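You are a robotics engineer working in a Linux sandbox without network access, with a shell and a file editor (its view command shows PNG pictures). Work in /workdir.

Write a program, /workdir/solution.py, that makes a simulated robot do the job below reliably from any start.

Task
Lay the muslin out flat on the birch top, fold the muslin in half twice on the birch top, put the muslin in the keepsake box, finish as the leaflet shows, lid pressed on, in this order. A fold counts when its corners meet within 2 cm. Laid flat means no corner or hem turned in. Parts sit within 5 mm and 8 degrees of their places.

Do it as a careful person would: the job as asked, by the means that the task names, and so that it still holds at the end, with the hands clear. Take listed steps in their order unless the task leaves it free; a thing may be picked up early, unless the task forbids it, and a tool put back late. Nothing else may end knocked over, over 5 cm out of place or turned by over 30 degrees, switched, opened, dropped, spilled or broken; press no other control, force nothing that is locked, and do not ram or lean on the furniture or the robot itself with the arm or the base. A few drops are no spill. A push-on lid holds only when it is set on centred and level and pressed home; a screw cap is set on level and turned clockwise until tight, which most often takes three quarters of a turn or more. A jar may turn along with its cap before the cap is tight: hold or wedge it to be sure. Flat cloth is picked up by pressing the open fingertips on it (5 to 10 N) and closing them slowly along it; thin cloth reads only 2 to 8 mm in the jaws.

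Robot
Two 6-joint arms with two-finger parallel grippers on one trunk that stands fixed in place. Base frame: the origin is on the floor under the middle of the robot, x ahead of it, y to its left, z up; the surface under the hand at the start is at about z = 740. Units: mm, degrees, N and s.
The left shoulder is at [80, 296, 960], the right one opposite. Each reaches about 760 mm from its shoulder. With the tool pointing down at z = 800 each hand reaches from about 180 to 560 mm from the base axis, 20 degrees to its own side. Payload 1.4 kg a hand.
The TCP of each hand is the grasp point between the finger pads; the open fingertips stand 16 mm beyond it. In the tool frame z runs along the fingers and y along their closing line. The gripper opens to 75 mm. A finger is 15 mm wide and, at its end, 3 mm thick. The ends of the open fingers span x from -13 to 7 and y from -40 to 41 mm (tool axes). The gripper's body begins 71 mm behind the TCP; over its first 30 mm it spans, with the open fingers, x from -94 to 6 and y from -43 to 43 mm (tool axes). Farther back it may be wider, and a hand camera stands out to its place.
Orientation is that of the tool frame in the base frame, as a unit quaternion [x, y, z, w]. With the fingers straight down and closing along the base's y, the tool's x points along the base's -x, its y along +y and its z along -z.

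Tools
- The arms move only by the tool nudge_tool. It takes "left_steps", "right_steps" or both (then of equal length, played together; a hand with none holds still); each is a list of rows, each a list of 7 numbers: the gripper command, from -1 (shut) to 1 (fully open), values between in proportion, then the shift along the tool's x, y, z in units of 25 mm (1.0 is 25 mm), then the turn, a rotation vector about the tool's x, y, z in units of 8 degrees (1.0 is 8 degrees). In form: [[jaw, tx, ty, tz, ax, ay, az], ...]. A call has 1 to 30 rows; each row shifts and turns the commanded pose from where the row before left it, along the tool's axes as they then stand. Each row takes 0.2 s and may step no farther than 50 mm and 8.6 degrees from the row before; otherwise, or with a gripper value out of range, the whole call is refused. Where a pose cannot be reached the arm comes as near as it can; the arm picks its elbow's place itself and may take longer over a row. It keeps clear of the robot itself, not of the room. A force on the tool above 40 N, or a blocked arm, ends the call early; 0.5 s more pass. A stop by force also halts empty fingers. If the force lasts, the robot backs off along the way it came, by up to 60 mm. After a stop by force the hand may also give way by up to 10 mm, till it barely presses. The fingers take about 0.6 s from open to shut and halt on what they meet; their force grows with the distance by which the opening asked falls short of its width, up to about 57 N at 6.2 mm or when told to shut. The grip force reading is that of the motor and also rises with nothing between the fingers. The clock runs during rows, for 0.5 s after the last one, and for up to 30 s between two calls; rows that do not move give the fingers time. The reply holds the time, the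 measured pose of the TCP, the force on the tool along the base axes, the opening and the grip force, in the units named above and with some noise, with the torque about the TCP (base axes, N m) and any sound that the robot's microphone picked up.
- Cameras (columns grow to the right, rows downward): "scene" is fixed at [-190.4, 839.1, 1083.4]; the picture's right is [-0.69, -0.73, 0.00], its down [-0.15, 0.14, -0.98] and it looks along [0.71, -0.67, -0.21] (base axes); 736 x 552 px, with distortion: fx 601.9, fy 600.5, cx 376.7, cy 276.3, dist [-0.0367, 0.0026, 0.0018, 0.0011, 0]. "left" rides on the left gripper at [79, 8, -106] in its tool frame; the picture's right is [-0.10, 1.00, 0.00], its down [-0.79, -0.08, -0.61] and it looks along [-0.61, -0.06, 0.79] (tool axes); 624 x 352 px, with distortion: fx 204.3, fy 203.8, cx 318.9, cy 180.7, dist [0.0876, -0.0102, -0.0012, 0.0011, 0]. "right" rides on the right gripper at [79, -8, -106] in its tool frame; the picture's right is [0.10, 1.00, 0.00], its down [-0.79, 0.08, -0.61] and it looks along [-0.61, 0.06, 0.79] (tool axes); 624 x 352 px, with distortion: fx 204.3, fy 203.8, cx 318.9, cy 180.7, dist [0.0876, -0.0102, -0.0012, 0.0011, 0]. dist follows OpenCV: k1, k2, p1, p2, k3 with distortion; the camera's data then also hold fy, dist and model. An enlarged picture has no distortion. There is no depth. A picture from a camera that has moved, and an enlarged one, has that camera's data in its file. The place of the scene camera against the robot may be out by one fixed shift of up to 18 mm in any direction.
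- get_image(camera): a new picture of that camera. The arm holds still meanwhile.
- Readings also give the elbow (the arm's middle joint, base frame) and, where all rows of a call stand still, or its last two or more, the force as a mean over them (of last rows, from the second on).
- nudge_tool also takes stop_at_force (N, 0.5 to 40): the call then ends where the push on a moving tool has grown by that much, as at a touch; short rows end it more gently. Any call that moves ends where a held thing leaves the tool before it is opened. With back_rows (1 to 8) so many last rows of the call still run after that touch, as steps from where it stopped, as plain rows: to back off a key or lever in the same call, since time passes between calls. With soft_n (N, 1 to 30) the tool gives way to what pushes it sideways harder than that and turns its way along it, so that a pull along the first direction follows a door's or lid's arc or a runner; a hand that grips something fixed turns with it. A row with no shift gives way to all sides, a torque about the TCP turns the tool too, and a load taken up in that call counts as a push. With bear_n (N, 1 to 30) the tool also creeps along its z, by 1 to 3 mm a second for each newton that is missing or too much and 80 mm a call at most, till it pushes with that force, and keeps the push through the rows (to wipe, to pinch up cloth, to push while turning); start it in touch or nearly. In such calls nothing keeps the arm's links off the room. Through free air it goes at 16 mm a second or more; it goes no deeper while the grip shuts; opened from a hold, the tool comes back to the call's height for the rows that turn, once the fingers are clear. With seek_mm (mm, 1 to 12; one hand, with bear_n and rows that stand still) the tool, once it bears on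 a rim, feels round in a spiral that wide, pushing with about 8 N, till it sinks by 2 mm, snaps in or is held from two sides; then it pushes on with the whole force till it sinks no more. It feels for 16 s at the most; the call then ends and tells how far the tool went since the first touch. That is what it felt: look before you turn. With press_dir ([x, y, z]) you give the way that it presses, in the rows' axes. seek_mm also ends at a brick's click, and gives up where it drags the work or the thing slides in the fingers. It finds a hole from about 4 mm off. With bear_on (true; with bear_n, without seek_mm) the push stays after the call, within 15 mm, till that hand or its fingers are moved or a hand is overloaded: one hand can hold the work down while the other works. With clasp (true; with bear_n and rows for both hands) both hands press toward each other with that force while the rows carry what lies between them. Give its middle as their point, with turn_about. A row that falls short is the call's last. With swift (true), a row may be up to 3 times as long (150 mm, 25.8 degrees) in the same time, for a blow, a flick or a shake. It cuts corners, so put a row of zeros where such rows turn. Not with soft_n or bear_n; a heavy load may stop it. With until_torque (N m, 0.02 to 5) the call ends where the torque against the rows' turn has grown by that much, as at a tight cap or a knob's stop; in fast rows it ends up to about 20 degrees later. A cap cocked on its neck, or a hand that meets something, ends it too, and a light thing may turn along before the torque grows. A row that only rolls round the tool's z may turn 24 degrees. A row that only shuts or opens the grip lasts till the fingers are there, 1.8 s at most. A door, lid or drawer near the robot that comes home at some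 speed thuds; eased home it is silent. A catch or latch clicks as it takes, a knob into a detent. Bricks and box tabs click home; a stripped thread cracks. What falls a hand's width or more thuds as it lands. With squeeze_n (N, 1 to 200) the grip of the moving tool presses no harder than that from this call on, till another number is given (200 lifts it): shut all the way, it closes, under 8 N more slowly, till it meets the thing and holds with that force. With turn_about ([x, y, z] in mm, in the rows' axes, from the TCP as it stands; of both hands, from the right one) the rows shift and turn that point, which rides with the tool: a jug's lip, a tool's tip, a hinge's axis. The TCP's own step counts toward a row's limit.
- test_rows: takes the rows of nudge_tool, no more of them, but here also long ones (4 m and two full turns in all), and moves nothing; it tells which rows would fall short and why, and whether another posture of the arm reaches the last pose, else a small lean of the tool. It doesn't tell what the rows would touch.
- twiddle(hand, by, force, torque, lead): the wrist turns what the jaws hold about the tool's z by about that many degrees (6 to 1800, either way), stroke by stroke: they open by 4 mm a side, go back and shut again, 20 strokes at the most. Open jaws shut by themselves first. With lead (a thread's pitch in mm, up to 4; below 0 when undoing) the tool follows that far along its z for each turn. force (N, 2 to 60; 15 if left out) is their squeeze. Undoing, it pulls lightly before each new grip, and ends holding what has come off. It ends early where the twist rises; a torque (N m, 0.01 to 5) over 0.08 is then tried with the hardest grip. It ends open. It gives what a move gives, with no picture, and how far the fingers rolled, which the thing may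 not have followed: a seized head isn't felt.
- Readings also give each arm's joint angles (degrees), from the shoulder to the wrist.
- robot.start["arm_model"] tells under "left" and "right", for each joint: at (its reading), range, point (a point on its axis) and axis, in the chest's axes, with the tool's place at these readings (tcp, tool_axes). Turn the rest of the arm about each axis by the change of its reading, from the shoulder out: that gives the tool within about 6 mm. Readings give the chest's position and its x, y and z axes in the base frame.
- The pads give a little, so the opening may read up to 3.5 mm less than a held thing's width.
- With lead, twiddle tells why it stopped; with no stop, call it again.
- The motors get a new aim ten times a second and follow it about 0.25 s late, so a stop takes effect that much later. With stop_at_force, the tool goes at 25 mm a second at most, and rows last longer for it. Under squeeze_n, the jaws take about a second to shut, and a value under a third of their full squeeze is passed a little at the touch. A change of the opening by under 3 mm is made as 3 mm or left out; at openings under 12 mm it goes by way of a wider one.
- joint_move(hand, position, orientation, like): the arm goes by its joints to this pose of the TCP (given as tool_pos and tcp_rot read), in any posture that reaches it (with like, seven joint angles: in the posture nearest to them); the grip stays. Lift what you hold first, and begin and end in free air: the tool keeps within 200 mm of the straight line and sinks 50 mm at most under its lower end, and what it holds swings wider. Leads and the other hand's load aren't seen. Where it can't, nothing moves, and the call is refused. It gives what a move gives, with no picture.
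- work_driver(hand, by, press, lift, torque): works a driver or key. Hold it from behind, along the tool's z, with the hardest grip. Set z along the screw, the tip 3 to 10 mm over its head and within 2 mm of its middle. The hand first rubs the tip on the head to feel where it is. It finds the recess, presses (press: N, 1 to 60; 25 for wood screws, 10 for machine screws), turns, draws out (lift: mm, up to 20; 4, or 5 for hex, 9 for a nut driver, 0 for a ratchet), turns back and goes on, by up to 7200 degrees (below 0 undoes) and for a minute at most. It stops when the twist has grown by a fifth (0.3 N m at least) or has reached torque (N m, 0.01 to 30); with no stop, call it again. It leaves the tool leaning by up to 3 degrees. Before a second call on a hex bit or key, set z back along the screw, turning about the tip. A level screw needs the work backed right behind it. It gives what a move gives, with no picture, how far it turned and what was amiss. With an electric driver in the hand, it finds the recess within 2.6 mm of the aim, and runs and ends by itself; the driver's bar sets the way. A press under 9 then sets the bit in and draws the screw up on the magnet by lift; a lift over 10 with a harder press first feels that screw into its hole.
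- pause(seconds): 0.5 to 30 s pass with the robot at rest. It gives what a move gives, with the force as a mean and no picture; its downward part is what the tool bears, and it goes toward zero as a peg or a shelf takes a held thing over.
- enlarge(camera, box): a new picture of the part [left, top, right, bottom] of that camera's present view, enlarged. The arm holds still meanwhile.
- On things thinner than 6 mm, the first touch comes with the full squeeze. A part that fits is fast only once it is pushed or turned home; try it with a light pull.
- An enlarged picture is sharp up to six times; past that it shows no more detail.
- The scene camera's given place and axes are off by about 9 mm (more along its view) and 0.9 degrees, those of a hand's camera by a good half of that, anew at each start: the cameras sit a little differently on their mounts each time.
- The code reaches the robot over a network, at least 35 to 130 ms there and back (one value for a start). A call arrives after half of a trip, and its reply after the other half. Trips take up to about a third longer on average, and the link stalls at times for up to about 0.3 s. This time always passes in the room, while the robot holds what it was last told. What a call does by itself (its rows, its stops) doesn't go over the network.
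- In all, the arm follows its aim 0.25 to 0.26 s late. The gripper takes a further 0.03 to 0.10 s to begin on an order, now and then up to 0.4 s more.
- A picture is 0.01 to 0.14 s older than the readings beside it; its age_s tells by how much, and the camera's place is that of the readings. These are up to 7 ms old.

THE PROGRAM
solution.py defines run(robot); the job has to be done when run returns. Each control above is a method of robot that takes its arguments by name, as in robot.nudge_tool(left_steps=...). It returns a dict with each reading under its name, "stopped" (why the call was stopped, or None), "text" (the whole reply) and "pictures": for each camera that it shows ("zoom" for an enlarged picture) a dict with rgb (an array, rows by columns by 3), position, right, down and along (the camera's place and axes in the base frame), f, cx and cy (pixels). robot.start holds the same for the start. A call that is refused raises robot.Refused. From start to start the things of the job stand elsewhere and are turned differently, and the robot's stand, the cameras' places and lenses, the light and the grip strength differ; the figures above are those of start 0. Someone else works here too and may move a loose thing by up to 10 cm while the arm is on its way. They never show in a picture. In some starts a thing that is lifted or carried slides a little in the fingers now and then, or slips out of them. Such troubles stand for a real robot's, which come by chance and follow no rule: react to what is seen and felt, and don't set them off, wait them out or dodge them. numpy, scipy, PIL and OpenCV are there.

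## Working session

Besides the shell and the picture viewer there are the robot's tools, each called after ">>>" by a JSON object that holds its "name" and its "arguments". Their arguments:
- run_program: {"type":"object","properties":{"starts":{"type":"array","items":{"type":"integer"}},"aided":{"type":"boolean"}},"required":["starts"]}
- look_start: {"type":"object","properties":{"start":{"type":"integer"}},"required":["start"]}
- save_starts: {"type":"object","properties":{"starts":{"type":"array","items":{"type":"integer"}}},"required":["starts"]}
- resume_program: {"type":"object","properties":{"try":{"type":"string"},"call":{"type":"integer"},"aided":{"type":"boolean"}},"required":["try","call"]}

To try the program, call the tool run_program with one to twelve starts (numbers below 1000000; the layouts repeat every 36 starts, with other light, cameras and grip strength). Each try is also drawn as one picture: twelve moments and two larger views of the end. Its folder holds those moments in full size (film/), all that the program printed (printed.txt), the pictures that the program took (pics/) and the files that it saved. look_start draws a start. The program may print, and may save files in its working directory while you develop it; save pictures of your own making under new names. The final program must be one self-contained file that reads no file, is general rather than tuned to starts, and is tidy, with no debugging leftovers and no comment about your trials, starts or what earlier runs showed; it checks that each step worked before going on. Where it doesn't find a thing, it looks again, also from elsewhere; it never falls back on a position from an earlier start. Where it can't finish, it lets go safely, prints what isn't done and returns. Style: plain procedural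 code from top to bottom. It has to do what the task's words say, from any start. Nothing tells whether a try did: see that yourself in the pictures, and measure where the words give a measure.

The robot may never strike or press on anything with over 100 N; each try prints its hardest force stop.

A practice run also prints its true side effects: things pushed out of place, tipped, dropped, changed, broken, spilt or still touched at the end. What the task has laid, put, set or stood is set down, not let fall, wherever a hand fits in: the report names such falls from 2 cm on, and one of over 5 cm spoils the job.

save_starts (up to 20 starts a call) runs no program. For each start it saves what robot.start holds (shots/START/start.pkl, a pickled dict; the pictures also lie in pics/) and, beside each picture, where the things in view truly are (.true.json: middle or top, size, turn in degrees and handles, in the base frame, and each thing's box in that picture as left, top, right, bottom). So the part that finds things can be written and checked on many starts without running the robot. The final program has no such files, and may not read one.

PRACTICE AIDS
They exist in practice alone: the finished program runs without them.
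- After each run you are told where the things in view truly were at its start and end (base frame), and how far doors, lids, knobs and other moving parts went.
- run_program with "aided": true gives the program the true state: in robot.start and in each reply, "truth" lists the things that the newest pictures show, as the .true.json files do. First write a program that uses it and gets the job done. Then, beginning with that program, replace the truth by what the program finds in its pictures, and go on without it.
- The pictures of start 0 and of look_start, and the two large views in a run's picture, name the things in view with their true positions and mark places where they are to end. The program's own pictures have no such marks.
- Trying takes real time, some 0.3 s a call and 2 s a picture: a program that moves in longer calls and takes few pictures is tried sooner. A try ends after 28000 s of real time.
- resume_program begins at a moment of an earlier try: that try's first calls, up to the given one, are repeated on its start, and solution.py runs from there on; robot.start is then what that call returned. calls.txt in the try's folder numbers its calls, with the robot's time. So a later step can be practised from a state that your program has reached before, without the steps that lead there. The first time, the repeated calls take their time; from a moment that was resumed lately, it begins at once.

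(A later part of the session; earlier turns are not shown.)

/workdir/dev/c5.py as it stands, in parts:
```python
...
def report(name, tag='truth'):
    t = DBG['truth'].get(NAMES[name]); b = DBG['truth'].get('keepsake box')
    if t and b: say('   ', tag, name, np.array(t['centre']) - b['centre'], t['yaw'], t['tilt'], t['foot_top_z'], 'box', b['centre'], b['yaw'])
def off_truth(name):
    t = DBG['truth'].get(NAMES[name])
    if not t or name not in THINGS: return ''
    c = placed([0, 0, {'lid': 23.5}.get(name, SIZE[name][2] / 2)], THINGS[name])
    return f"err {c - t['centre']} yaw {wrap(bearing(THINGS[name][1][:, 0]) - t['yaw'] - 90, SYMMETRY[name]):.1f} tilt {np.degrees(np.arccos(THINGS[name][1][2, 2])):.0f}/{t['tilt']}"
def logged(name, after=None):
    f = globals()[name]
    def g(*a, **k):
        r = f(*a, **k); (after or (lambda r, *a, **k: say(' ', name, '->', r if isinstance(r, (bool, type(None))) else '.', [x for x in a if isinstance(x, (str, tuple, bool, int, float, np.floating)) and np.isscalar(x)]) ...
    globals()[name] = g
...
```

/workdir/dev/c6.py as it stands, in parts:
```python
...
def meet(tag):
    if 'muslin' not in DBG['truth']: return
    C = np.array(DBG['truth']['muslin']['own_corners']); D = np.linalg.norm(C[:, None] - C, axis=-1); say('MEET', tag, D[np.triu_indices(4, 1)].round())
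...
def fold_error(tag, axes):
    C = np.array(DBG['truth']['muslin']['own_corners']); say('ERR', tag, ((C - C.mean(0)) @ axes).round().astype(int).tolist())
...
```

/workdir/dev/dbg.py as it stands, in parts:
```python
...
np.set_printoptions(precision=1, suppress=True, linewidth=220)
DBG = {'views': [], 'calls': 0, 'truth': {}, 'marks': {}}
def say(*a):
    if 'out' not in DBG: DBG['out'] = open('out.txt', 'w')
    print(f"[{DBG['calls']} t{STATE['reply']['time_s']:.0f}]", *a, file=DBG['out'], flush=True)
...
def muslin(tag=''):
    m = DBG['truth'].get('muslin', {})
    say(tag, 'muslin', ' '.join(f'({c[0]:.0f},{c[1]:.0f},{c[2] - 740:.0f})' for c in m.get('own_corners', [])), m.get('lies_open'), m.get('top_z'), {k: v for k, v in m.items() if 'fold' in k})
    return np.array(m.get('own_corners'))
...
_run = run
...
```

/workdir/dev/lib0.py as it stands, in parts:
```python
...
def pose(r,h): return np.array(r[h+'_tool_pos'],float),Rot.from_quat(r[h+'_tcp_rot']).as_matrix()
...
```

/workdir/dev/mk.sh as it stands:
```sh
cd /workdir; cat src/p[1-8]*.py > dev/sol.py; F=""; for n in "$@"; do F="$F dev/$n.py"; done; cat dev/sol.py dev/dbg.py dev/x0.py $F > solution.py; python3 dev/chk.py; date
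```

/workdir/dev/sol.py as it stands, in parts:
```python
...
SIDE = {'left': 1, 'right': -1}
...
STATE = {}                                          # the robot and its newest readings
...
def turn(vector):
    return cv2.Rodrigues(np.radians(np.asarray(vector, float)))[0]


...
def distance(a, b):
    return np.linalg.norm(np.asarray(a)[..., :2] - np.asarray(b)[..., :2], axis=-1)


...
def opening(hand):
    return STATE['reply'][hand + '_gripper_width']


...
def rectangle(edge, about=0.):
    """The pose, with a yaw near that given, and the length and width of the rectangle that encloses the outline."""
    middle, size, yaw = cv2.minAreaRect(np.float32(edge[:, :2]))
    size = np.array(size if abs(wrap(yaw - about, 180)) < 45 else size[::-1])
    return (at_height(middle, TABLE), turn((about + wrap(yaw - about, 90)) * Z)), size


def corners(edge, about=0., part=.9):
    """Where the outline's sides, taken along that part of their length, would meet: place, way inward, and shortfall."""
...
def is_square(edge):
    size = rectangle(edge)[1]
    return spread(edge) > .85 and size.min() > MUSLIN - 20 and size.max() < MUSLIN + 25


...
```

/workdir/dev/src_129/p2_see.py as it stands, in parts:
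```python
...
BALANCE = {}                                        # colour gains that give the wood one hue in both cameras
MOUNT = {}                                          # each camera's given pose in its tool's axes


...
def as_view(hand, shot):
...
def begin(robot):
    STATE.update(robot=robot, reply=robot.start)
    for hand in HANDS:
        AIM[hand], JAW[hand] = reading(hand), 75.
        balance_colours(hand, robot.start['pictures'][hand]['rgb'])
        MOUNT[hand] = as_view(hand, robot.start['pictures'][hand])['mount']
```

```bash
cd /workdir; for f in x1 x3 c5 c6 c7 e70; do echo "### $f"; cat dev/$f.py; done; cat dev/chk.py; cat dev/st3.py
```

```text
### x1
def T(name): return np.array(DBG['truth'][name]['centre'])
### x3
def variant(options):
    import os
    for i in range(len(options)):
        try: os.mkdir(f'/workdir/dev/q/{i}'); return options[i]
        except FileExistsError: pass
    return options[0]
def zoom_at(hand, p, half=40):
    v = picture(hand); u = project(v, np.array(p, float)); b = np.clip([u[0] - half, u[1] - half * .56, u[0] + half, u[1] + half * .56], 0, [623, 351, 623, 351])
    as_view(hand, STATE['robot'].enlarge(camera=hand, box=[int(x) for x in b])['pictures']['zoom']); DBG['views'][-1]['zoom'] = 1; del DBG['views'][-2]
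### c5
NAMES = {'box': 'keepsake box', 'lid': 'keepsake lid', 'tray': 'little tray', 'tin': 'tooth tin', 'brick': 'toy brick'}
def report(name, tag='truth'):
    t = DBG['truth'].get(NAMES[name]); b = DBG['truth'].get('keepsake box')
    if t and b: say('   ', tag, name, np.array(t['centre']) - b['centre'], t['yaw'], t['tilt'], t['foot_top_z'], 'box', b['centre'], b['yaw'])
def off_truth(name):
    t = DBG['truth'].get(NAMES[name])
    if not t or name not in THINGS: return ''
    c = placed([0, 0, {'lid': 23.5}.get(name, SIZE[name][2] / 2)], THINGS[name])
    return f"err {c - t['centre']} yaw {wrap(bearing(THINGS[name][1][:, 0]) - t['yaw'] - 90, SYMMETRY[name]):.1f} tilt {np.degrees(np.arccos(THINGS[name][1][2, 2])):.0f}/{t['tilt']}"
def logged(name, after=None):
    f = globals()[name]
    def g(*a, **k):
        r = f(*a, **k); (after or (lambda r, *a, **k: say(' ', name, '->', r if isinstance(r, (bool, type(None))) else '.', [x for x in a if isinstance(x, (str, tuple, bool, int, float, np.floating)) and np.isscalar(x)])))(r, *a, **k); return r
    globals()[name] = g
def slant(R):
    yaw = bearing(R[:, 1]) - 90; z = turn(-yaw * Z) @ R[:, 2]; return np.round([yaw, np.degrees(np.arcsin(z[0])), np.degrees(np.arcsin(z[1]))])
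logged('recognise', lambda r, name, *a: say('  recognise', name, r, round(float(STATE['match']), 2), STATE.get('fit'), off_truth(name)))
logged('plan', lambda r, hand, name, *a: say('   plan', hand, name, r and (r[0][0], slant(r[0][1]), r[1:3]), off_truth(name), STATE.get('fit')))
logged('take', lambda r, hand, name, *a: say('  take', hand, name, bool(r), opening(hand), STATE.get('grasp', [0])[0]))
for n in ('set_down', 'pack'): logged(n)
### c6
def _seen(r):
    views, edge = r; STATE['n'] = STATE.get('n', -1) + 1; muslin('look %d' % STATE['n']); mark('look%d' % STATE['n'])
    try: g = ('gaps', np.array([c[2] for c in corners(edge).values()]).round(), 'off')
    except Exception: g = ()
    say('   area %.2f' % spread(edge), 'size', rectangle(edge)[1], *(g if is_square(edge) or folded(edge, 1, 0) or folded(edge, 2, 0) else ('tips', [(t[0][:2].round().astype(int).tolist(), round(float(t[2]), 1)) for t in tips(views, edge)])))
    if DBG.get('meet'): meet(DBG.pop('meet'))
def grips(): return [(opening(h), STATE['reply'][h + '_grip_force']) for h in HANDS]
def meet(tag):
    if 'muslin' not in DBG['truth']: return
    C = np.array(DBG['truth']['muslin']['own_corners']); D = np.linalg.norm(C[:, None] - C, axis=-1); say('MEET', tag, D[np.triu_indices(4, 1)].round())
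logged('see_muslin', _seen)
logged('pinch', lambda r, p, *a, **k: say('  pinch', r, grips(), *[(q[0].round(), round(bearing(-q[1][:, 0])), round(np.degrees(np.arccos(-q[1][2, 2])))) for q in p.values()]))
logged('hang', lambda r, *a: (say('  span %.0f' % span(), grips())))
logged('flatten', lambda r, *a: (say('FLAT'), mark('flat')))
logged('fold_once', lambda r, *a: (say('  fold_once ->', r), DBG.update(meet='once')))
logged('fold_again', lambda r, *a: (say('  fold_again ->', r[1] is not None and (rectangle(*r[1:])[1], np.array([c[2] for c in corners(*r[1:]).values()]).round(), 'creases', creases(*r[:2]))), meet('twice'), mark('twice')))
logged('watch_muslin', lambda r, *a: (muslin('watch'), meet('watch')))
logged('stowed', lambda r, *a: (say('  stowed ->', r), muslin('in'), meet('stowed'), mark('stowed')))
logged('clear_lane', lambda r: mark('lane'))
logged('put_in_place', lambda r, name: (mark(name), say('DONE', name)))
for n in ('shake_out', 'fetch_muslin', 'stow_muslin'): logged(n)
0 and logged('press_down', lambda r, hands: say('   pressed', [(round(where(h)[0][2] - 756), round(aimed(h)[0][2] - where(h)[0][2])) for h in hands]))

def fold_error(tag, axes):
    C = np.array(DBG['truth']['muslin']['own_corners']); say('ERR', tag, ((C - C.mean(0)) @ axes).round().astype(int).tolist())
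logged('fold_again', lambda r, *a: 'axes' in DBG and fold_error('twice', DBG['axes']))
### c7
def ends_at(hand): return placed([0, 0, FINGERTIP], where(hand))
def closeup(hand, half=50): zoom_at(hand, ends_at(hand) + 8 * Z, half)
def note(hand, hem, u, t):
    c = (ends_at(hand) - hem) @ u; w = opening(hand); R = where(hand)[1]
    say('    ', t, 'outer %.1f inner %.1f w %.1f z %.1f aim-u %.1f aim-z %.1f slope %.1f' % (c - w / 2, c + w / 2, w, ends_at(hand)[2] - 740, (aimed(hand)[0] - where(hand)[0]) @ u, (aimed(hand)[0] - where(hand)[0])[2], np.degrees(np.arcsin((R[:, 1] * np.sign(R[:, 1] @ u))[2]))))
    if t in ('down', 'up') or t == 'close' and 20 < w < 29: closeup(hand, 70)
### e70
DBG['extra'] = []
def true_corners(): return np.array(DBG['truth']['muslin']['own_corners'], float)
def note_uncurl(hand, spot, inward):
    C = true_corners(); i = np.argmin(distance(C, spot)); d = C[i] - ends_at(hand)
    say('   UNCURL', hand, i, 'open', opening(hand), 'ends z %.1f' % (ends_at(hand)[2] - 740), 'corner in %.0f up %.0f' % (d @ inward, d[2]))
def note_hem(tag, ends, inward, pics=0):
    if pics:
        for h in HANDS: closeup(h, 70 * pics)
    C = true_corners(); out = []
    for h in HANDS:
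        i = np.argmin(distance(C, ends[h])); R = where(h)[1]
        out.append('%s in %.0f z %.1f w %.1f slope %.1f corner %.0f,%.0f |' % (h[0], (ends_at(h) - ends[h]) @ inward, ends_at(h)[2] - 740, opening(h), np.degrees(np.arcsin(R[2, 1] * np.sign(R[:, 1] @ inward))), (C[i] - ends[h]) @ inward, C[i][2] - 740))
    say('   HEM', tag, *out)
def table_of(r):
    views, edge = r
    if is_square(edge):
        C = true_corners(); pose, size = rectangle(edge); out = []
        for (end, h), (p, _, gap) in corners(edge).items():
            i = np.argmin(distance(C, p)); out.append('%d:%d,%d,%d(%.0f)' % (i, *np.round((C[i] - p) @ pose[1] * [-end, -SIDE[h], 1]), gap))
        say('   STATE', *out)
logged('see_muslin', table_of)
for n in ('retrieve_muslin', 'drag_muslin', 'unroll_hem'): logged(n)
class Late(Exception): pass
_send = send
def send(rows, **o):
    if STATE['reply']['time_s'] > LIMIT: raise Late()
    return _send(rows, **o)
LIMIT = 800
def pack_muslin():
    edge = flatten()
    for i in range(9):
        if i % 2 == 0:
            say('variant deep'); poses = pair_poses(far_hem(edge), 22)
            if poses: shake_out(edge, poses)
            edge = flatten()
        else:
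            fold_once(edge)
            views, edge = see_muslin(); say('   strip', rectangle(edge)[1], creases(views, edge))
            edge = flatten(1)
def main(robot):
    STATE['reply'] = robot.start
    try: _run(robot)
    except Late: say('LATE')
import symtable,builtins,sys
src=open('/workdir/solution.py').read(); t=symtable.symtable(src,'s','exec')
G={s.get_name() for s in t.get_symbols() if s.is_assigned() or s.is_imported() or s.is_namespace()}|set(dir(builtins))
def walk(t,path):
    for s in t.get_symbols():
        if s.is_global() and s.is_referenced() and s.get_name() not in G: print('UNDEFINED',s.get_name(),path)
    for c in t.get_children(): walk(c,path+[c.get_name()])
walk(t,[])
import runpy; runpy.run_path('/workdir/solution.py')
import re,sys,glob
for f in sorted([f for r in sys.argv[1].split(',') for f in glob.glob(f'/workdir/runs/{int(r):03d}_start*/out.txt')],key=lambda f:int(f.split('start')[-1].split('/')[0])):
    s=f.split('start')[-1].split('/')[0]; o=[]
    for l in open(f):
        if '!!' in l: o.append('!'+('S' if 'left the' in l else 'F' if 'force' in l else 'R' if 'as far' in l or 'short' in l else '?'))
        elif ' look ' in l and 'muslin' in l: o.append(l.split('look ')[1].split()[0]+':'+l.split(') ')[-1].split()[0][1:])
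        elif ' gaps ' in l: o.append('g'+l.split('gaps')[1].split('off')[0].replace('.','').replace('[ ','[').replace('  ',' ').strip().replace(' ',','))
        elif 'take_end' in l: o.append(('T' if 'True' in l else 't')+('n' if ' -1 ' in l else 'f')+''.join(c for c,w in (('<','left'),('>','right')) if w in l))
        elif 'smooth_corner' in l: o.append('S'+('n' if '(-1' in l else 'f')+('<' if 'left' in l else '>'))
        elif 'fold_' in l or 'stow_' in l: o.append('F' if 'True' in l else 'f')
        elif 'unroll_hem ->' in l: o.append('U')
        elif '   band' in l: o.append('b'+l.split()[3][1:])
        elif 'variant' in l: o.append('('+l.split('variant ')[1].strip()+')')
        elif '  pinch False' in l: o.append('x')
        elif '  side' in l: o.append('s'+l.split()[-1][:-2])
        elif 'shake_out ->' in l: o.append(('L' if 'True' in l else 'l')+('-' if '[-1' in l else ''))
        elif 'pull_corner ->' in l: o.append(('C' if '-> True' in l else 'c')+('h' if 'True]' in l else ''))
        elif 'MEET' in l: o.append(l.split('MEET')[1].strip().replace('. ',' '))
        elif 'fetch' in l or 'FLAT' in l or 'Error' in l or 'fold_' in l: o.append(' '.join(l.split()[2:5]))
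    print(s,' '.join(o))
```

```bash
cd /workdir
python3 - <<'E'
import re
s=open('src/p2_see.py').read()
s=s.replace("MOUNT = {}                                          # each camera's given pose in its tool's axes\n","")
s=s.replace("        MOUNT[hand] = as_view(hand, robot.start['pictures'][hand])['mount']\n","")
open('src/p2_see.py','w').write(s)
d=open('dev/dbg.py').read()
if 'MOUNT = {}' not in d:
    d=d.replace("DBG = {'views'","MOUNT = {}\nDBG = {'views'")
open('dev/dbg.py','w').write(d)
c=open('dev/c5.py').read()
c=c.replace("round(float(STATE['match']), 2), STATE.get('fit'), ","").replace(", STATE.get('fit')","")
open('dev/c5.py','w').write(c)
E
cat > dev/e71.py <<'E'
def true_corners(): return np.array(DBG['truth']['muslin']['own_corners'], float)
def table_of(r):
    views, edge = r
    if is_square(edge) and 'muslin' in DBG['truth']:
        C = true_corners(); pose, size = rectangle(edge); out = []
        for (end, h), (p, _, gap) in corners(edge).items():
            i = np.argmin(distance(C, p)); out.append('%d:%d,%d,%d(%.0f)' % (i, *np.round((C[i] - p) @ pose[1] * [-end, -SIDE[h], 1]), gap))
        say('   STATE', *out)
logged('see_muslin', table_of)
for n in ('retrieve_muslin', 'drag_muslin', 'unroll_hem', 'uncurl', 'slide_box', 'insert', 'hook_lid', 'press_home'): logged(n)
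logged('creases', lambda r, views, edge: say('   creases', r, rectangle(edge)[1]))
logged('take_overhang', lambda r, *a: (say('  take_overhang ->', r, opening('left')), muslin('overhang'), meet('overhang')))
logged('fold_again', lambda r, *a: 'muslin' in DBG['truth'] and fold_error('twice', turn(r[2] * Z)))
logged('seated', lambda r, name: (say('  seated', name, r, off_truth(name)), report(name), meet('seated')))
logged('fit_arms', lambda r, *a: say('  fit_arms', r))
class Late(Exception): pass
_send = send
def send(rows, **o):
    if STATE['reply']['time_s'] > LIMIT: raise Late()
    return _send(rows, **o)
LIMIT = 1500
def main(robot):
    STATE['reply'] = robot.start
    try: _run(robot)
    except Late: say('LATE')
E
bash dev/mk.sh x1 x3 c5 c6 c7 e71; awk 'length>130' dev/sol.py | wc -l; cat dev/x0.py | head -5; grep -n "MOUNT" dev/sol.py
```

```text
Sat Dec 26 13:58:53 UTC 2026
5
STARTS = {-190.4: 0, -1076.1: 1, -183.2: 2, -150.0: 3, 141.5: 4, 91.3: 5, 145.1: 6, -69.2: 7, 124.0: 8, -431.3: 9, -166.3: 10, 167.9: 11, -263.1: 12, -59.2: 13, -333.3: 14, -29.3: 15, -257.6: 16, 33.6: 17, -447.9: 18, 11.2: 19, -254.6: 20, -1.5: 21, -322.0: 22, 37.2: 23, -107.8: 24, -93.2: 25, -201.4: 26, -19.9: 27, -260.4: 28, 120.2: 29, 113.9: 30, 21.8: 31, 89.6: 32, -731.4: 33, 38.0: 34, -196.0: 35}
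```

>>> {"name": "run_program", "arguments": {"starts": [72,74,76,79,81,83,87,89,92,94,96,99], "aided": true}}

```text
start 72: the program ran to its end; ended at 1112 s after 916 calls; force stops 0; side effects: none; picture: runs/130_start72/film.png
truly, at the start (base frame, mm): muslin middle [444.0, 51.0, 758.0], its own corners [[354.0, 88.0, 747.0], [394.0, 5.0, 741.0], [508.0, -1.0, 742.0], [453.0, 124.0, 741.0]], 21% lying open; birch top top [536.0, -5.0, 740.0], turned -90.0 degrees; keepsake box inside top [375.0, 315.0, 744.0], turned -90.0 degrees; little tray middle [563.0, -230.0, 756.0], turned -98.0 degrees; tooth tin middle [582.0, -390.0, 757.0], turned 61.0 degrees; toy brick middle [463.0, -378.0, 758.0], turned -91.0 degrees; keepsake lid middle [376.0, -148.0, 769.0], turned -102.0 degrees; keepsake box middle [375.0, 315.0, 775.0], turned -90.0 degrees; lid board middle [434.0, -245.0, 743.0], turned -98.0 degrees
truly, at the end (base frame, mm): birch top top [536.0, -5.0, 740.0], turned -90.0 degrees; keepsake lid middle [385.0, 326.0, 818.0], turned -90.0 degrees; keepsake box middle [385.0, 326.0, 775.0], turned -90.0 degrees; lid board middle [434.0, -245.0, 743.0], turned -98.0 degrees
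Done: the muslin is folded, the box is packed and its lid is pressed on.

start 74: the program ran to its end; ended at 1011 s after 823 calls; force stops 0; side effects: none; picture: runs/130_start74/film.png
truly, at the start (base frame, mm): muslin middle [455.0, 46.0, 760.0], its own corners [[371.0, 82.0, 749.0], [409.0, -1.0, 741.0], [529.0, 8.0, 742.0], [467.0, 124.0, 741.0]], 22% lying open; birch top top [536.0, -5.0, 740.0], turned -90.0 degrees; keepsake box inside top [375.0, 315.0, 744.0], turned -90.0 degrees; little tray middle [561.0, -171.0, 756.0], turned -114.0 degrees; tooth tin middle [568.0, -422.0, 756.0], turned 80.0 degrees; toy brick middle [460.0, -394.0, 758.0], turned -90.0 degrees; keepsake lid middle [348.0, -226.0, 769.0], turned 95.0 degrees; room light switch middle [300.0, -483.0, 1150.0], slid to -0.0 (shut 0.0, open 4.0); keepsake box middle [375.0, 315.0, 775.0], turned -90.0 degrees; lid board middle [440.0, -275.0, 743.0], turned -90.0 degrees; leaflet middle [749.0, 470.0, 873.0], turned -90.0 degrees
truly, at the end (base frame, mm): birch top top [536.0, -5.0, 740.0], turned -90.0 degrees; keepsake lid middle [384.0, 327.0, 818.0], turned 91.0 degrees; keepsake box middle [384.0, 327.0, 775.0], turned -89.0 degrees; lid board middle [440.0, -275.0, 743.0], turned -90.0 degrees
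truly, parts that move: room light switch slides from 0 (shut) to 4 (open) mm: -0 at the start, -0 to -0 on the way, -0 at the end
Done: the muslin is folded, the box is packed and its lid is pressed on.

start 76: the program ran to its end; ended at 1501 s after 1136 calls; force stops 0; side effects: keep lid is still touched; picture: runs/130_start76/film.png
truly, at the start (base frame, mm): muslin middle [514.0, 34.0, 763.0], its own corners [[431.0, 76.0, 760.0], [471.0, -1.0, 741.0], [568.0, -50.0, 742.0], [497.0, 100.0, 740.0]], 21% lying open; birch top top [536.0, -5.0, 740.0], turned -90.0 degrees; keepsake box inside top [375.0, 315.0, 744.0], turned -90.0 degrees; little tray middle [588.0, -254.0, 756.0], turned -96.0 degrees; tooth tin middle [528.0, -412.0, 758.0], turned -38.0 degrees; toy brick middle [424.0, -370.0, 758.0], turned 82.0 degrees; keepsake lid middle [405.0, -198.0, 769.0], turned 16.0 degrees; keepsake box middle [375.0, 315.0, 775.0], turned -90.0 degrees; lid board middle [460.0, -272.0, 743.0], turned -96.0 degrees
truly, at the end (base frame, mm): muslin middle [372.0, 326.0, 753.0], its own corners [[308.0, 386.0, 745.0], [306.0, 378.0, 746.0], [309.0, 379.0, 745.0], [308.0, 382.0, 755.0]], 23% lying open; birch top top [536.0, -5.0, 740.0], turned -90.0 degrees; little tray middle [447.0, 319.0, 786.0], turned -90.0 degrees; keepsake lid middle [369.0, 312.0, 852.0], turned 0.0 degrees; keepsake box middle [377.0, 318.0, 775.0], turned -90.0 degrees; room light switch middle [300.0, -483.0, 1150.0], slid to -0.0 (shut 0.0, open 4.0); lid board middle [460.0, -272.0, 743.0], turned -96.0 degrees; leaflet middle [749.0, 470.0, 873.0], turned -90.0 degrees; pink baby t-shirt middle [741.0, 88.0, 770.0], its own corners (two of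 the hem, then the upper outer ends) [[681.0, 52.0, 742.0], [722.0, 73.0, 741.0], [817.0, 38.0, 744.0], [698.0, 179.0, 741.0]], the middle of its top edge [816.0, 132.0, 749.0], 24% lying open
truly, parts that move: room light switch slides from 0 (shut) to 4 (open) mm: -0 at the start, -0 to -0 on the way, -0 at the end

start 79: the program ran to its end; ended at 956 s after 804 calls; force stops 0; side effects: none; picture: runs/130_start79/film.png
truly, at the start (base frame, mm): muslin middle [476.0, -52.0, 760.0], its own corners [[388.0, -30.0, 741.0], [432.0, -102.0, 741.0], [533.0, -80.0, 741.0], [506.0, 37.0, 740.0]], 22% lying open; birch top top [536.0, -105.0, 740.0], turned -90.0 degrees; keepsake box inside top [375.0, 215.0, 744.0], turned -90.0 degrees; little tray middle [584.0, -333.0, 756.0], turned -93.0 degrees; tooth tin middle [572.0, -475.0, 758.0], turned -93.0 degrees; toy brick middle [423.0, -502.0, 756.0], turned 139.0 degrees; keepsake lid middle [383.0, -271.0, 769.0], turned 11.0 degrees; keepsake box middle [375.0, 215.0, 775.0], turned -90.0 degrees; lid board middle [456.0, -358.0, 743.0], turned -93.0 degrees
truly, at the end (base frame, mm): birch top top [536.0, -105.0, 740.0], turned -90.0 degrees; keepsake lid middle [384.0, 227.0, 818.0], turned 0.0 degrees; keepsake box middle [384.0, 227.0, 775.0], turned -90.0 degrees; lid board middle [456.0, -358.0, 743.0], turned -93.0 degrees; room light switch middle [300.0, -583.0, 1150.0], slid to -0.0 (shut 0.0, open 4.0)
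truly, parts that move: room light switch slides from 0 (shut) to 4 (open) mm: -0 at the start, -0 to -0 on the way, -0 at the end
Done: the muslin is folded, the box is packed and its lid is pressed on.

start 81: the program ran to its end; ended at 940 s after 773 calls; force stops 0; side effects: keep tray broken; picture: runs/130_start81/film.png
truly, at the start (base frame, mm): muslin middle [491.0, 53.0, 760.0], its own corners [[400.0, 66.0, 744.0], [431.0, 9.0, 741.0], [547.0, -12.0, 741.0], [534.0, 155.0, 741.0]], 24% lying open; birch top top [536.0, -5.0, 740.0], turned -90.0 degrees; keepsake box inside top [375.0, 315.0, 744.0], turned -90.0 degrees; little tray middle [575.0, -263.0, 756.0], turned -92.0 degrees; tooth tin middle [566.0, -405.0, 758.0], turned -92.0 degrees; toy brick middle [374.0, -385.0, 758.0], turned -169.0 degrees; keepsake lid middle [392.0, -177.0, 768.0], turned -7.0 degrees; keepsake box middle [375.0, 315.0, 775.0], turned -90.0 degrees; lid board middle [448.0, -290.0, 743.0], turned -92.0 degrees
truly, at the end (base frame, mm): muslin middle [356.0, 330.0, 747.0], its own corners [[284.0, 380.0, 747.0], [281.0, 383.0, 746.0], [278.0, 383.0, 745.0], [284.0, 376.0, 748.0]], 27% lying open; birch top top [536.0, -5.0, 740.0], turned -90.0 degrees; keepsake box inside top [366.0, 315.0, 744.0], turned -90.0 degrees; little tray middle [442.0, 316.0, 786.0], turned -90.0 degrees; tooth tin middle [443.0, 316.0, 792.0], turned -46.0 degrees; toy brick middle [374.0, -385.0, 758.0], turned -169.0 degrees; keepsake lid middle [310.0, -239.0, 768.0], turned 0.0 degrees; keepsake box middle [366.0, 315.0, 775.0], turned -90.0 degrees; room light switch middle [300.0, -483.0, 1150.0], slid to -0.0 (shut 0.0, open 4.0); lid board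 middle [448.0, -290.0, 743.0], turned -92.0 degrees
truly, parts that move: room light switch slides from 0 (shut) to 4 (open) mm: -0 at the start, -0 to -0 on the way, -0 at the end
Stopped, because the tin could not be moved. Not in place: tin, brick, lid.

start 83: the program ran to its end; ended at 75 s after 58 calls; force stops 0; side effects: none; picture: runs/130_start83/film.png
truly, at the start (base frame, mm): muslin middle [515.0, 37.0, 758.0], its own corners [[415.0, 50.0, 749.0], [471.0, -8.0, 741.0], [569.0, -49.0, 742.0], [557.0, 141.0, 741.0]], 25% lying open; birch top top [536.0, -5.0, 740.0], turned -90.0 degrees; keepsake box inside top [375.0, 315.0, 744.0], turned -90.0 degrees; little tray middle [566.0, -243.0, 756.0], turned -90.0 degrees; tooth tin middle [609.0, -409.0, 757.0], turned 171.0 degrees; toy brick middle [493.0, -388.0, 758.0], turned 83.0 degrees; keepsake lid middle [392.0, -250.0, 769.0], turned -90.0 degrees; keepsake box middle [375.0, 315.0, 775.0], turned -90.0 degrees; lid board middle [440.0, -275.0, 743.0], turned -90.0 degrees; room light switch middle [300.0, -483.0, 1150.0], slid to -0.0 (shut 0.0, open 4.0)
truly, at the end (base frame, mm): muslin middle [515.0, 37.0, 758.0], its own corners [[415.0, 50.0, 749.0], [471.0, -8.0, 741.0], [569.0, -49.0, 742.0], [557.0, 141.0, 741.0]], 25% lying open; birch top top [536.0, -5.0, 740.0], turned -90.0 degrees; keepsake box inside top [375.0, 315.0, 744.0], turned -90.0 degrees; little tray middle [566.0, -243.0, 756.0], turned -90.0 degrees; tooth tin middle [609.0, -409.0, 757.0], turned 171.0 degrees; toy brick middle [493.0, -388.0, 758.0], turned 83.0 degrees; keepsake lid middle [392.0, -250.0, 769.0], turned -90.0 degrees; keepsake box middle [375.0, 315.0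, 775.0], turned -90.0 degrees; lid board middle [440.0, -275.0, 743.0], turned -90.0 degrees
truly, parts that move: room light switch slides from 0 (shut) to 4 (open) mm: -0 at the start, -0 to -0 on the way, -0 at the end
Stopped, because the tin was not found. Not in place: muslin, tray, tin, brick, lid.

start 87: the program ran to its end; ended at 1165 s after 964 calls; force stops 0; side effects: none; picture: runs/130_start87/film.png
truly, at the start (base frame, mm): muslin middle [418.0, 49.0, 760.0], its own corners [[330.0, 61.0, 746.0], [362.0, 12.0, 741.0], [499.0, -8.0, 741.0], [436.0, 132.0, 741.0]], 24% lying open; birch top top [486.0, -5.0, 740.0], turned -90.0 degrees; keepsake box inside top [325.0, 315.0, 744.0], turned -90.0 degrees; little tray middle [532.0, -231.0, 756.0], turned 86.0 degrees; tooth tin middle [491.0, -408.0, 758.0], turned -28.0 degrees; toy brick middle [400.0, -401.0, 758.0], turned -76.0 degrees; keepsake lid middle [344.0, -251.0, 769.0], turned -87.0 degrees; keepsake box middle [325.0, 315.0, 775.0], turned -90.0 degrees; lid board middle [393.0, -274.0, 743.0], turned -87.0 degrees; pink baby t-shirt middle [691.0, 88.0, 770.0], its own corners (two of the hem, then the upper outer ends) [[631.0, 52.0, 742.0], [672.0, 73.0, 741.0], [767.0, 38.0, 744.0], [648.0, 179.0, 741.0]], the middle of its top edge [766.0, 132.0, 749.0], 24% lying open; leaflet middle [696.0, -280.0, 873.0], turned -91.0 degrees
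truly, at the end (base frame, mm): birch top top [486.0, -5.0, 740.0], turned -90.0 degrees; keepsake lid middle [337.0, 331.0, 818.0], turned -90.0 degrees; keepsake box middle [337.0, 331.0, 775.0], turned -90.0 degrees; lid board middle [393.0, -274.0, 743.0], turned -87.0 degrees; leaflet middle [696.0, -280.0, 873.0], turned -91.0 degrees
Done: the muslin is folded, the box is packed and its lid is pressed on.

start 89: the program ran to its end; ended at 1164 s after 1034 calls; force stops 0; side effects: none; picture: runs/130_start89/film.png
truly, at the start (base frame, mm): muslin middle [408.0, 51.0, 759.0], its own corners [[330.0, 84.0, 741.0], [356.0, 11.0, 741.0], [471.0, 33.0, 741.0], [458.0, 151.0, 741.0]], 23% lying open; birch top top [486.0, -5.0, 740.0], turned -90.0 degrees; keepsake box inside top [325.0, 315.0, 744.0], turned -90.0 degrees; little tray middle [510.0, -227.0, 756.0], turned -88.0 degrees; tooth tin middle [531.0, -374.0, 758.0], turned -132.0 degrees; toy brick middle [408.0, -381.0, 758.0], turned -88.0 degrees; keepsake lid middle [311.0, -178.0, 769.0], turned -174.0 degrees; room light switch middle [250.0, -483.0, 1150.0], slid to -0.0 (shut 0.0, open 4.0); keepsake box middle [325.0, 315.0, 775.0], turned -90.0 degrees; lid board middle [385.0, -262.0, 743.0], turned -88.0 degrees; pink baby t-shirt middle [691.0, 88.0, 770.0], its own corners (two of the hem, then the upper outer ends) [[631.0, 52.0, 742.0], [672.0, 73.0, 741.0], [767.0, 38.0, 744.0], [648.0, 179.0, 741.0]], the middle of its top edge [766.0, 132.0, 749.0], 24% lying open; leaflet middle [699.0, 470.0, 873.0], turned -90.0 degrees; leaflet middle [690.0, -258.0, 873.0], turned -89.0 degrees
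truly, at the end (base frame, mm): birch top top [486.0, -5.0, 740.0], turned -90.0 degrees; keepsake lid middle [332.0, 332.0, 818.0], turned -178.0 degrees; keepsake box middle [332.0, 332.0, 775.0], turned -88.0 degrees; room light switch middle [250.0, -483.0, 1150.0], slid to -0.0 (shut 0.0, open 4.0); lid board middle [385.0, -264.0, 743.0], turned -88.0 degrees; leaflet middle [690.0, -258.0, 873.0], turned -89.0 degrees
truly, parts that move: room light switch slides from 0 (shut) to 4 (open) mm: -0 at the start, -0 to -0 on the way, -0 at the end
Done: the muslin is folded, the box is packed and its lid is pressed on.

start 92: the program ran to its end; ended at 1197 s after 948 calls; force stops 0; side effects: none; picture: runs/130_start92/film.png
truly, at the start (base frame, mm): muslin middle [440.0, 43.0, 758.0], its own corners [[399.0, 87.0, 741.0], [380.0, 1.0, 741.0], [522.0, -13.0, 743.0], [490.0, 148.0, 741.0]], 25% lying open; birch top top [536.0, -5.0, 740.0], turned -90.0 degrees; keepsake box inside top [375.0, 315.0, 744.0], turned -90.0 degrees; little tray middle [567.0, -246.0, 756.0], turned -92.0 degrees; tooth tin middle [587.0, -393.0, 758.0], turned 137.0 degrees; toy brick middle [441.0, -396.0, 758.0], turned -103.0 degrees; keepsake lid middle [369.0, -237.0, 769.0], turned 178.0 degrees; lid board middle [440.0, -274.0, 743.0], turned -92.0 degrees; keepsake box middle [375.0, 315.0, 775.0], turned -90.0 degrees
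truly, at the end (base frame, mm): muslin middle [363.0, 334.0, 748.0], its own corners [[289.0, 371.0, 752.0], [291.0, 390.0, 745.0], [294.0, 393.0, 751.0], [291.0, 379.0, 751.0]], 26% lying open; birch top top [536.0, -5.0, 740.0], turned -90.0 degrees; keepsake box inside top [371.0, 317.0, 744.0], turned -89.0 degrees; little tray middle [442.0, 319.0, 786.0], turned -89.0 degrees; tooth tin middle [445.0, 318.0, 792.0], turned -173.0 degrees; toy brick middle [441.0, -396.0, 758.0], turned -103.0 degrees; keepsake lid middle [313.0, -240.0, 769.0], turned -180.0 degrees; keepsake box middle [371.0, 317.0, 775.0], turned -89.0 degrees; room light switch middle [300.0, -483.0, 1150.0], slid to -0.0 (shut 0.0, open 4.0); lid board middle [440.0, -274.0, 743.0], turned -92.0 degrees
truly, parts that move: room light switch slides from 0 (shut) to 4 (open) mm: -0 at the start, -0 to -0 on the way, -0 at the end
Stopped, because the tin could not be moved. Not in place: tin, brick, lid.

start 94: the program ran to its end; ended at 1188 s after 933 calls; force stops 0; side effects: none; picture: runs/130_start94/film.png
truly, at the start (base frame, mm): muslin middle [480.0, 44.0, 760.0], its own corners [[392.0, 55.0, 746.0], [423.0, 11.0, 741.0], [543.0, -6.0, 742.0], [512.0, 146.0, 741.0]], 23% lying open; birch top top [536.0, -5.0, 740.0], turned -90.0 degrees; keepsake box inside top [375.0, 315.0, 744.0], turned -90.0 degrees; little tray middle [582.0, -243.0, 756.0], turned -89.0 degrees; tooth tin middle [545.0, -422.0, 756.0], turned -76.0 degrees; toy brick middle [389.0, -373.0, 758.0], turned -166.0 degrees; keepsake lid middle [369.0, -190.0, 768.0], turned -80.0 degrees; keepsake box middle [375.0, 315.0, 775.0], turned -90.0 degrees; lid board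 middle [456.0, -277.0, 743.0], turned -89.0 degrees
truly, at the end (base frame, mm): birch top top [536.0, -5.0, 740.0], turned -90.0 degrees; keepsake lid middle [382.0, 327.0, 818.0], turned -89.0 degrees; keepsake box middle [382.0, 327.0, 775.0], turned -89.0 degrees; room light switch middle [300.0, -483.0, 1150.0], slid to -0.0 (shut 0.0, open 4.0); lid board middle [456.0, -277.0, 743.0], turned -89.0 degrees
truly, parts that move: room light switch slides from 0 (shut) to 4 (open) mm: -0 at the start, -0 to -0 on the way, -0 at the end
Done: the muslin is folded, the box is packed and its lid is pressed on.

start 96: the program ran to its end; ended at 938 s after 756 calls; force stops 0; side effects: none; picture: runs/130_start96/film.png
truly, at the start (base frame, mm): muslin middle [409.0, -50.0, 759.0], its own corners [[326.0, 11.0, 745.0], [357.0, -77.0, 742.0], [435.0, -159.0, 741.0], [426.0, 24.0, 740.0]], 24% lying open; birch top top [536.0, -105.0, 740.0], turned -90.0 degrees; keepsake box inside top [375.0, 215.0, 744.0], turned -90.0 degrees; little tray middle [568.0, -363.0, 756.0], turned -98.0 degrees; tooth tin middle [547.0, -517.0, 758.0], turned -102.0 degrees; toy brick middle [487.0, -509.0, 758.0], turned 159.0 degrees; keepsake lid middle [394.0, -347.0, 769.0], turned -98.0 degrees; keepsake box middle [375.0, 215.0, 775.0], turned -90.0 degrees; lid board middle [438.0, -378.0, 743.0], turned -98.0 degrees
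truly, at the end (base frame, mm): birch top top [536.0, -105.0, 740.0], turned -90.0 degrees; keepsake lid middle [385.0, 227.0, 818.0], turned -90.0 degrees; keepsake box middle [385.0, 227.0, 775.0], turned -90.0 degrees; lid board middle [438.0, -378.0, 743.0], turned -98.0 degrees; room light switch middle [300.0, -583.0, 1150.0], slid to -0.0 (shut 0.0, open 4.0)
truly, parts that move: room light switch slides from 0 (shut) to 4 (open) mm: -0 at the start, -0 to -0 on the way, -0 at the end
Done: the muslin is folded, the box is packed and its lid is pressed on.

start 99: the program ran to its end; ended at 941 s after 797 calls; force stops 0; side effects: none; picture: runs/130_start99/film.png
truly, at the start (base frame, mm): muslin middle [401.0, 58.0, 759.0], its own corners [[319.0, 105.0, 741.0], [344.0, 39.0, 740.0], [448.0, 36.0, 741.0], [424.0, 135.0, 741.0]], 21% lying open; birch top top [536.0, -5.0, 740.0], turned -90.0 degrees; keepsake box inside top [375.0, 315.0, 744.0], turned -90.0 degrees; little tray middle [572.0, -251.0, 756.0], turned -93.0 degrees; tooth tin middle [546.0, -416.0, 758.0], turned 165.0 degrees; toy brick middle [404.0, -388.0, 758.0], turned -97.0 degrees; keepsake lid middle [412.0, -247.0, 769.0], turned 180.0 degrees; keepsake box middle [375.0, 315.0, 775.0], turned -90.0 degrees; lid board middle [445.0, -277.0, 743.0], turned -93.0 degrees
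truly, at the end (base frame, mm): birch top top [536.0, -5.0, 740.0], turned -90.0 degrees; keepsake lid middle [387.0, 330.0, 818.0], turned -180.0 degrees; keepsake box middle [387.0, 330.0, 775.0], turned -90.0 degrees; room light switch middle [300.0, -483.0, 1150.0], slid to -0.0 (shut 0.0, open 4.0); lid board middle [445.0, -277.0, 743.0], turned -93.0 degrees
truly, parts that move: room light switch slides from 0 (shut) to 4 (open) mm: -0 at the start, -0 to -0 on the way, -0 at the end
Done: the muslin is folded, the box is packed and its lid is pressed on.
```

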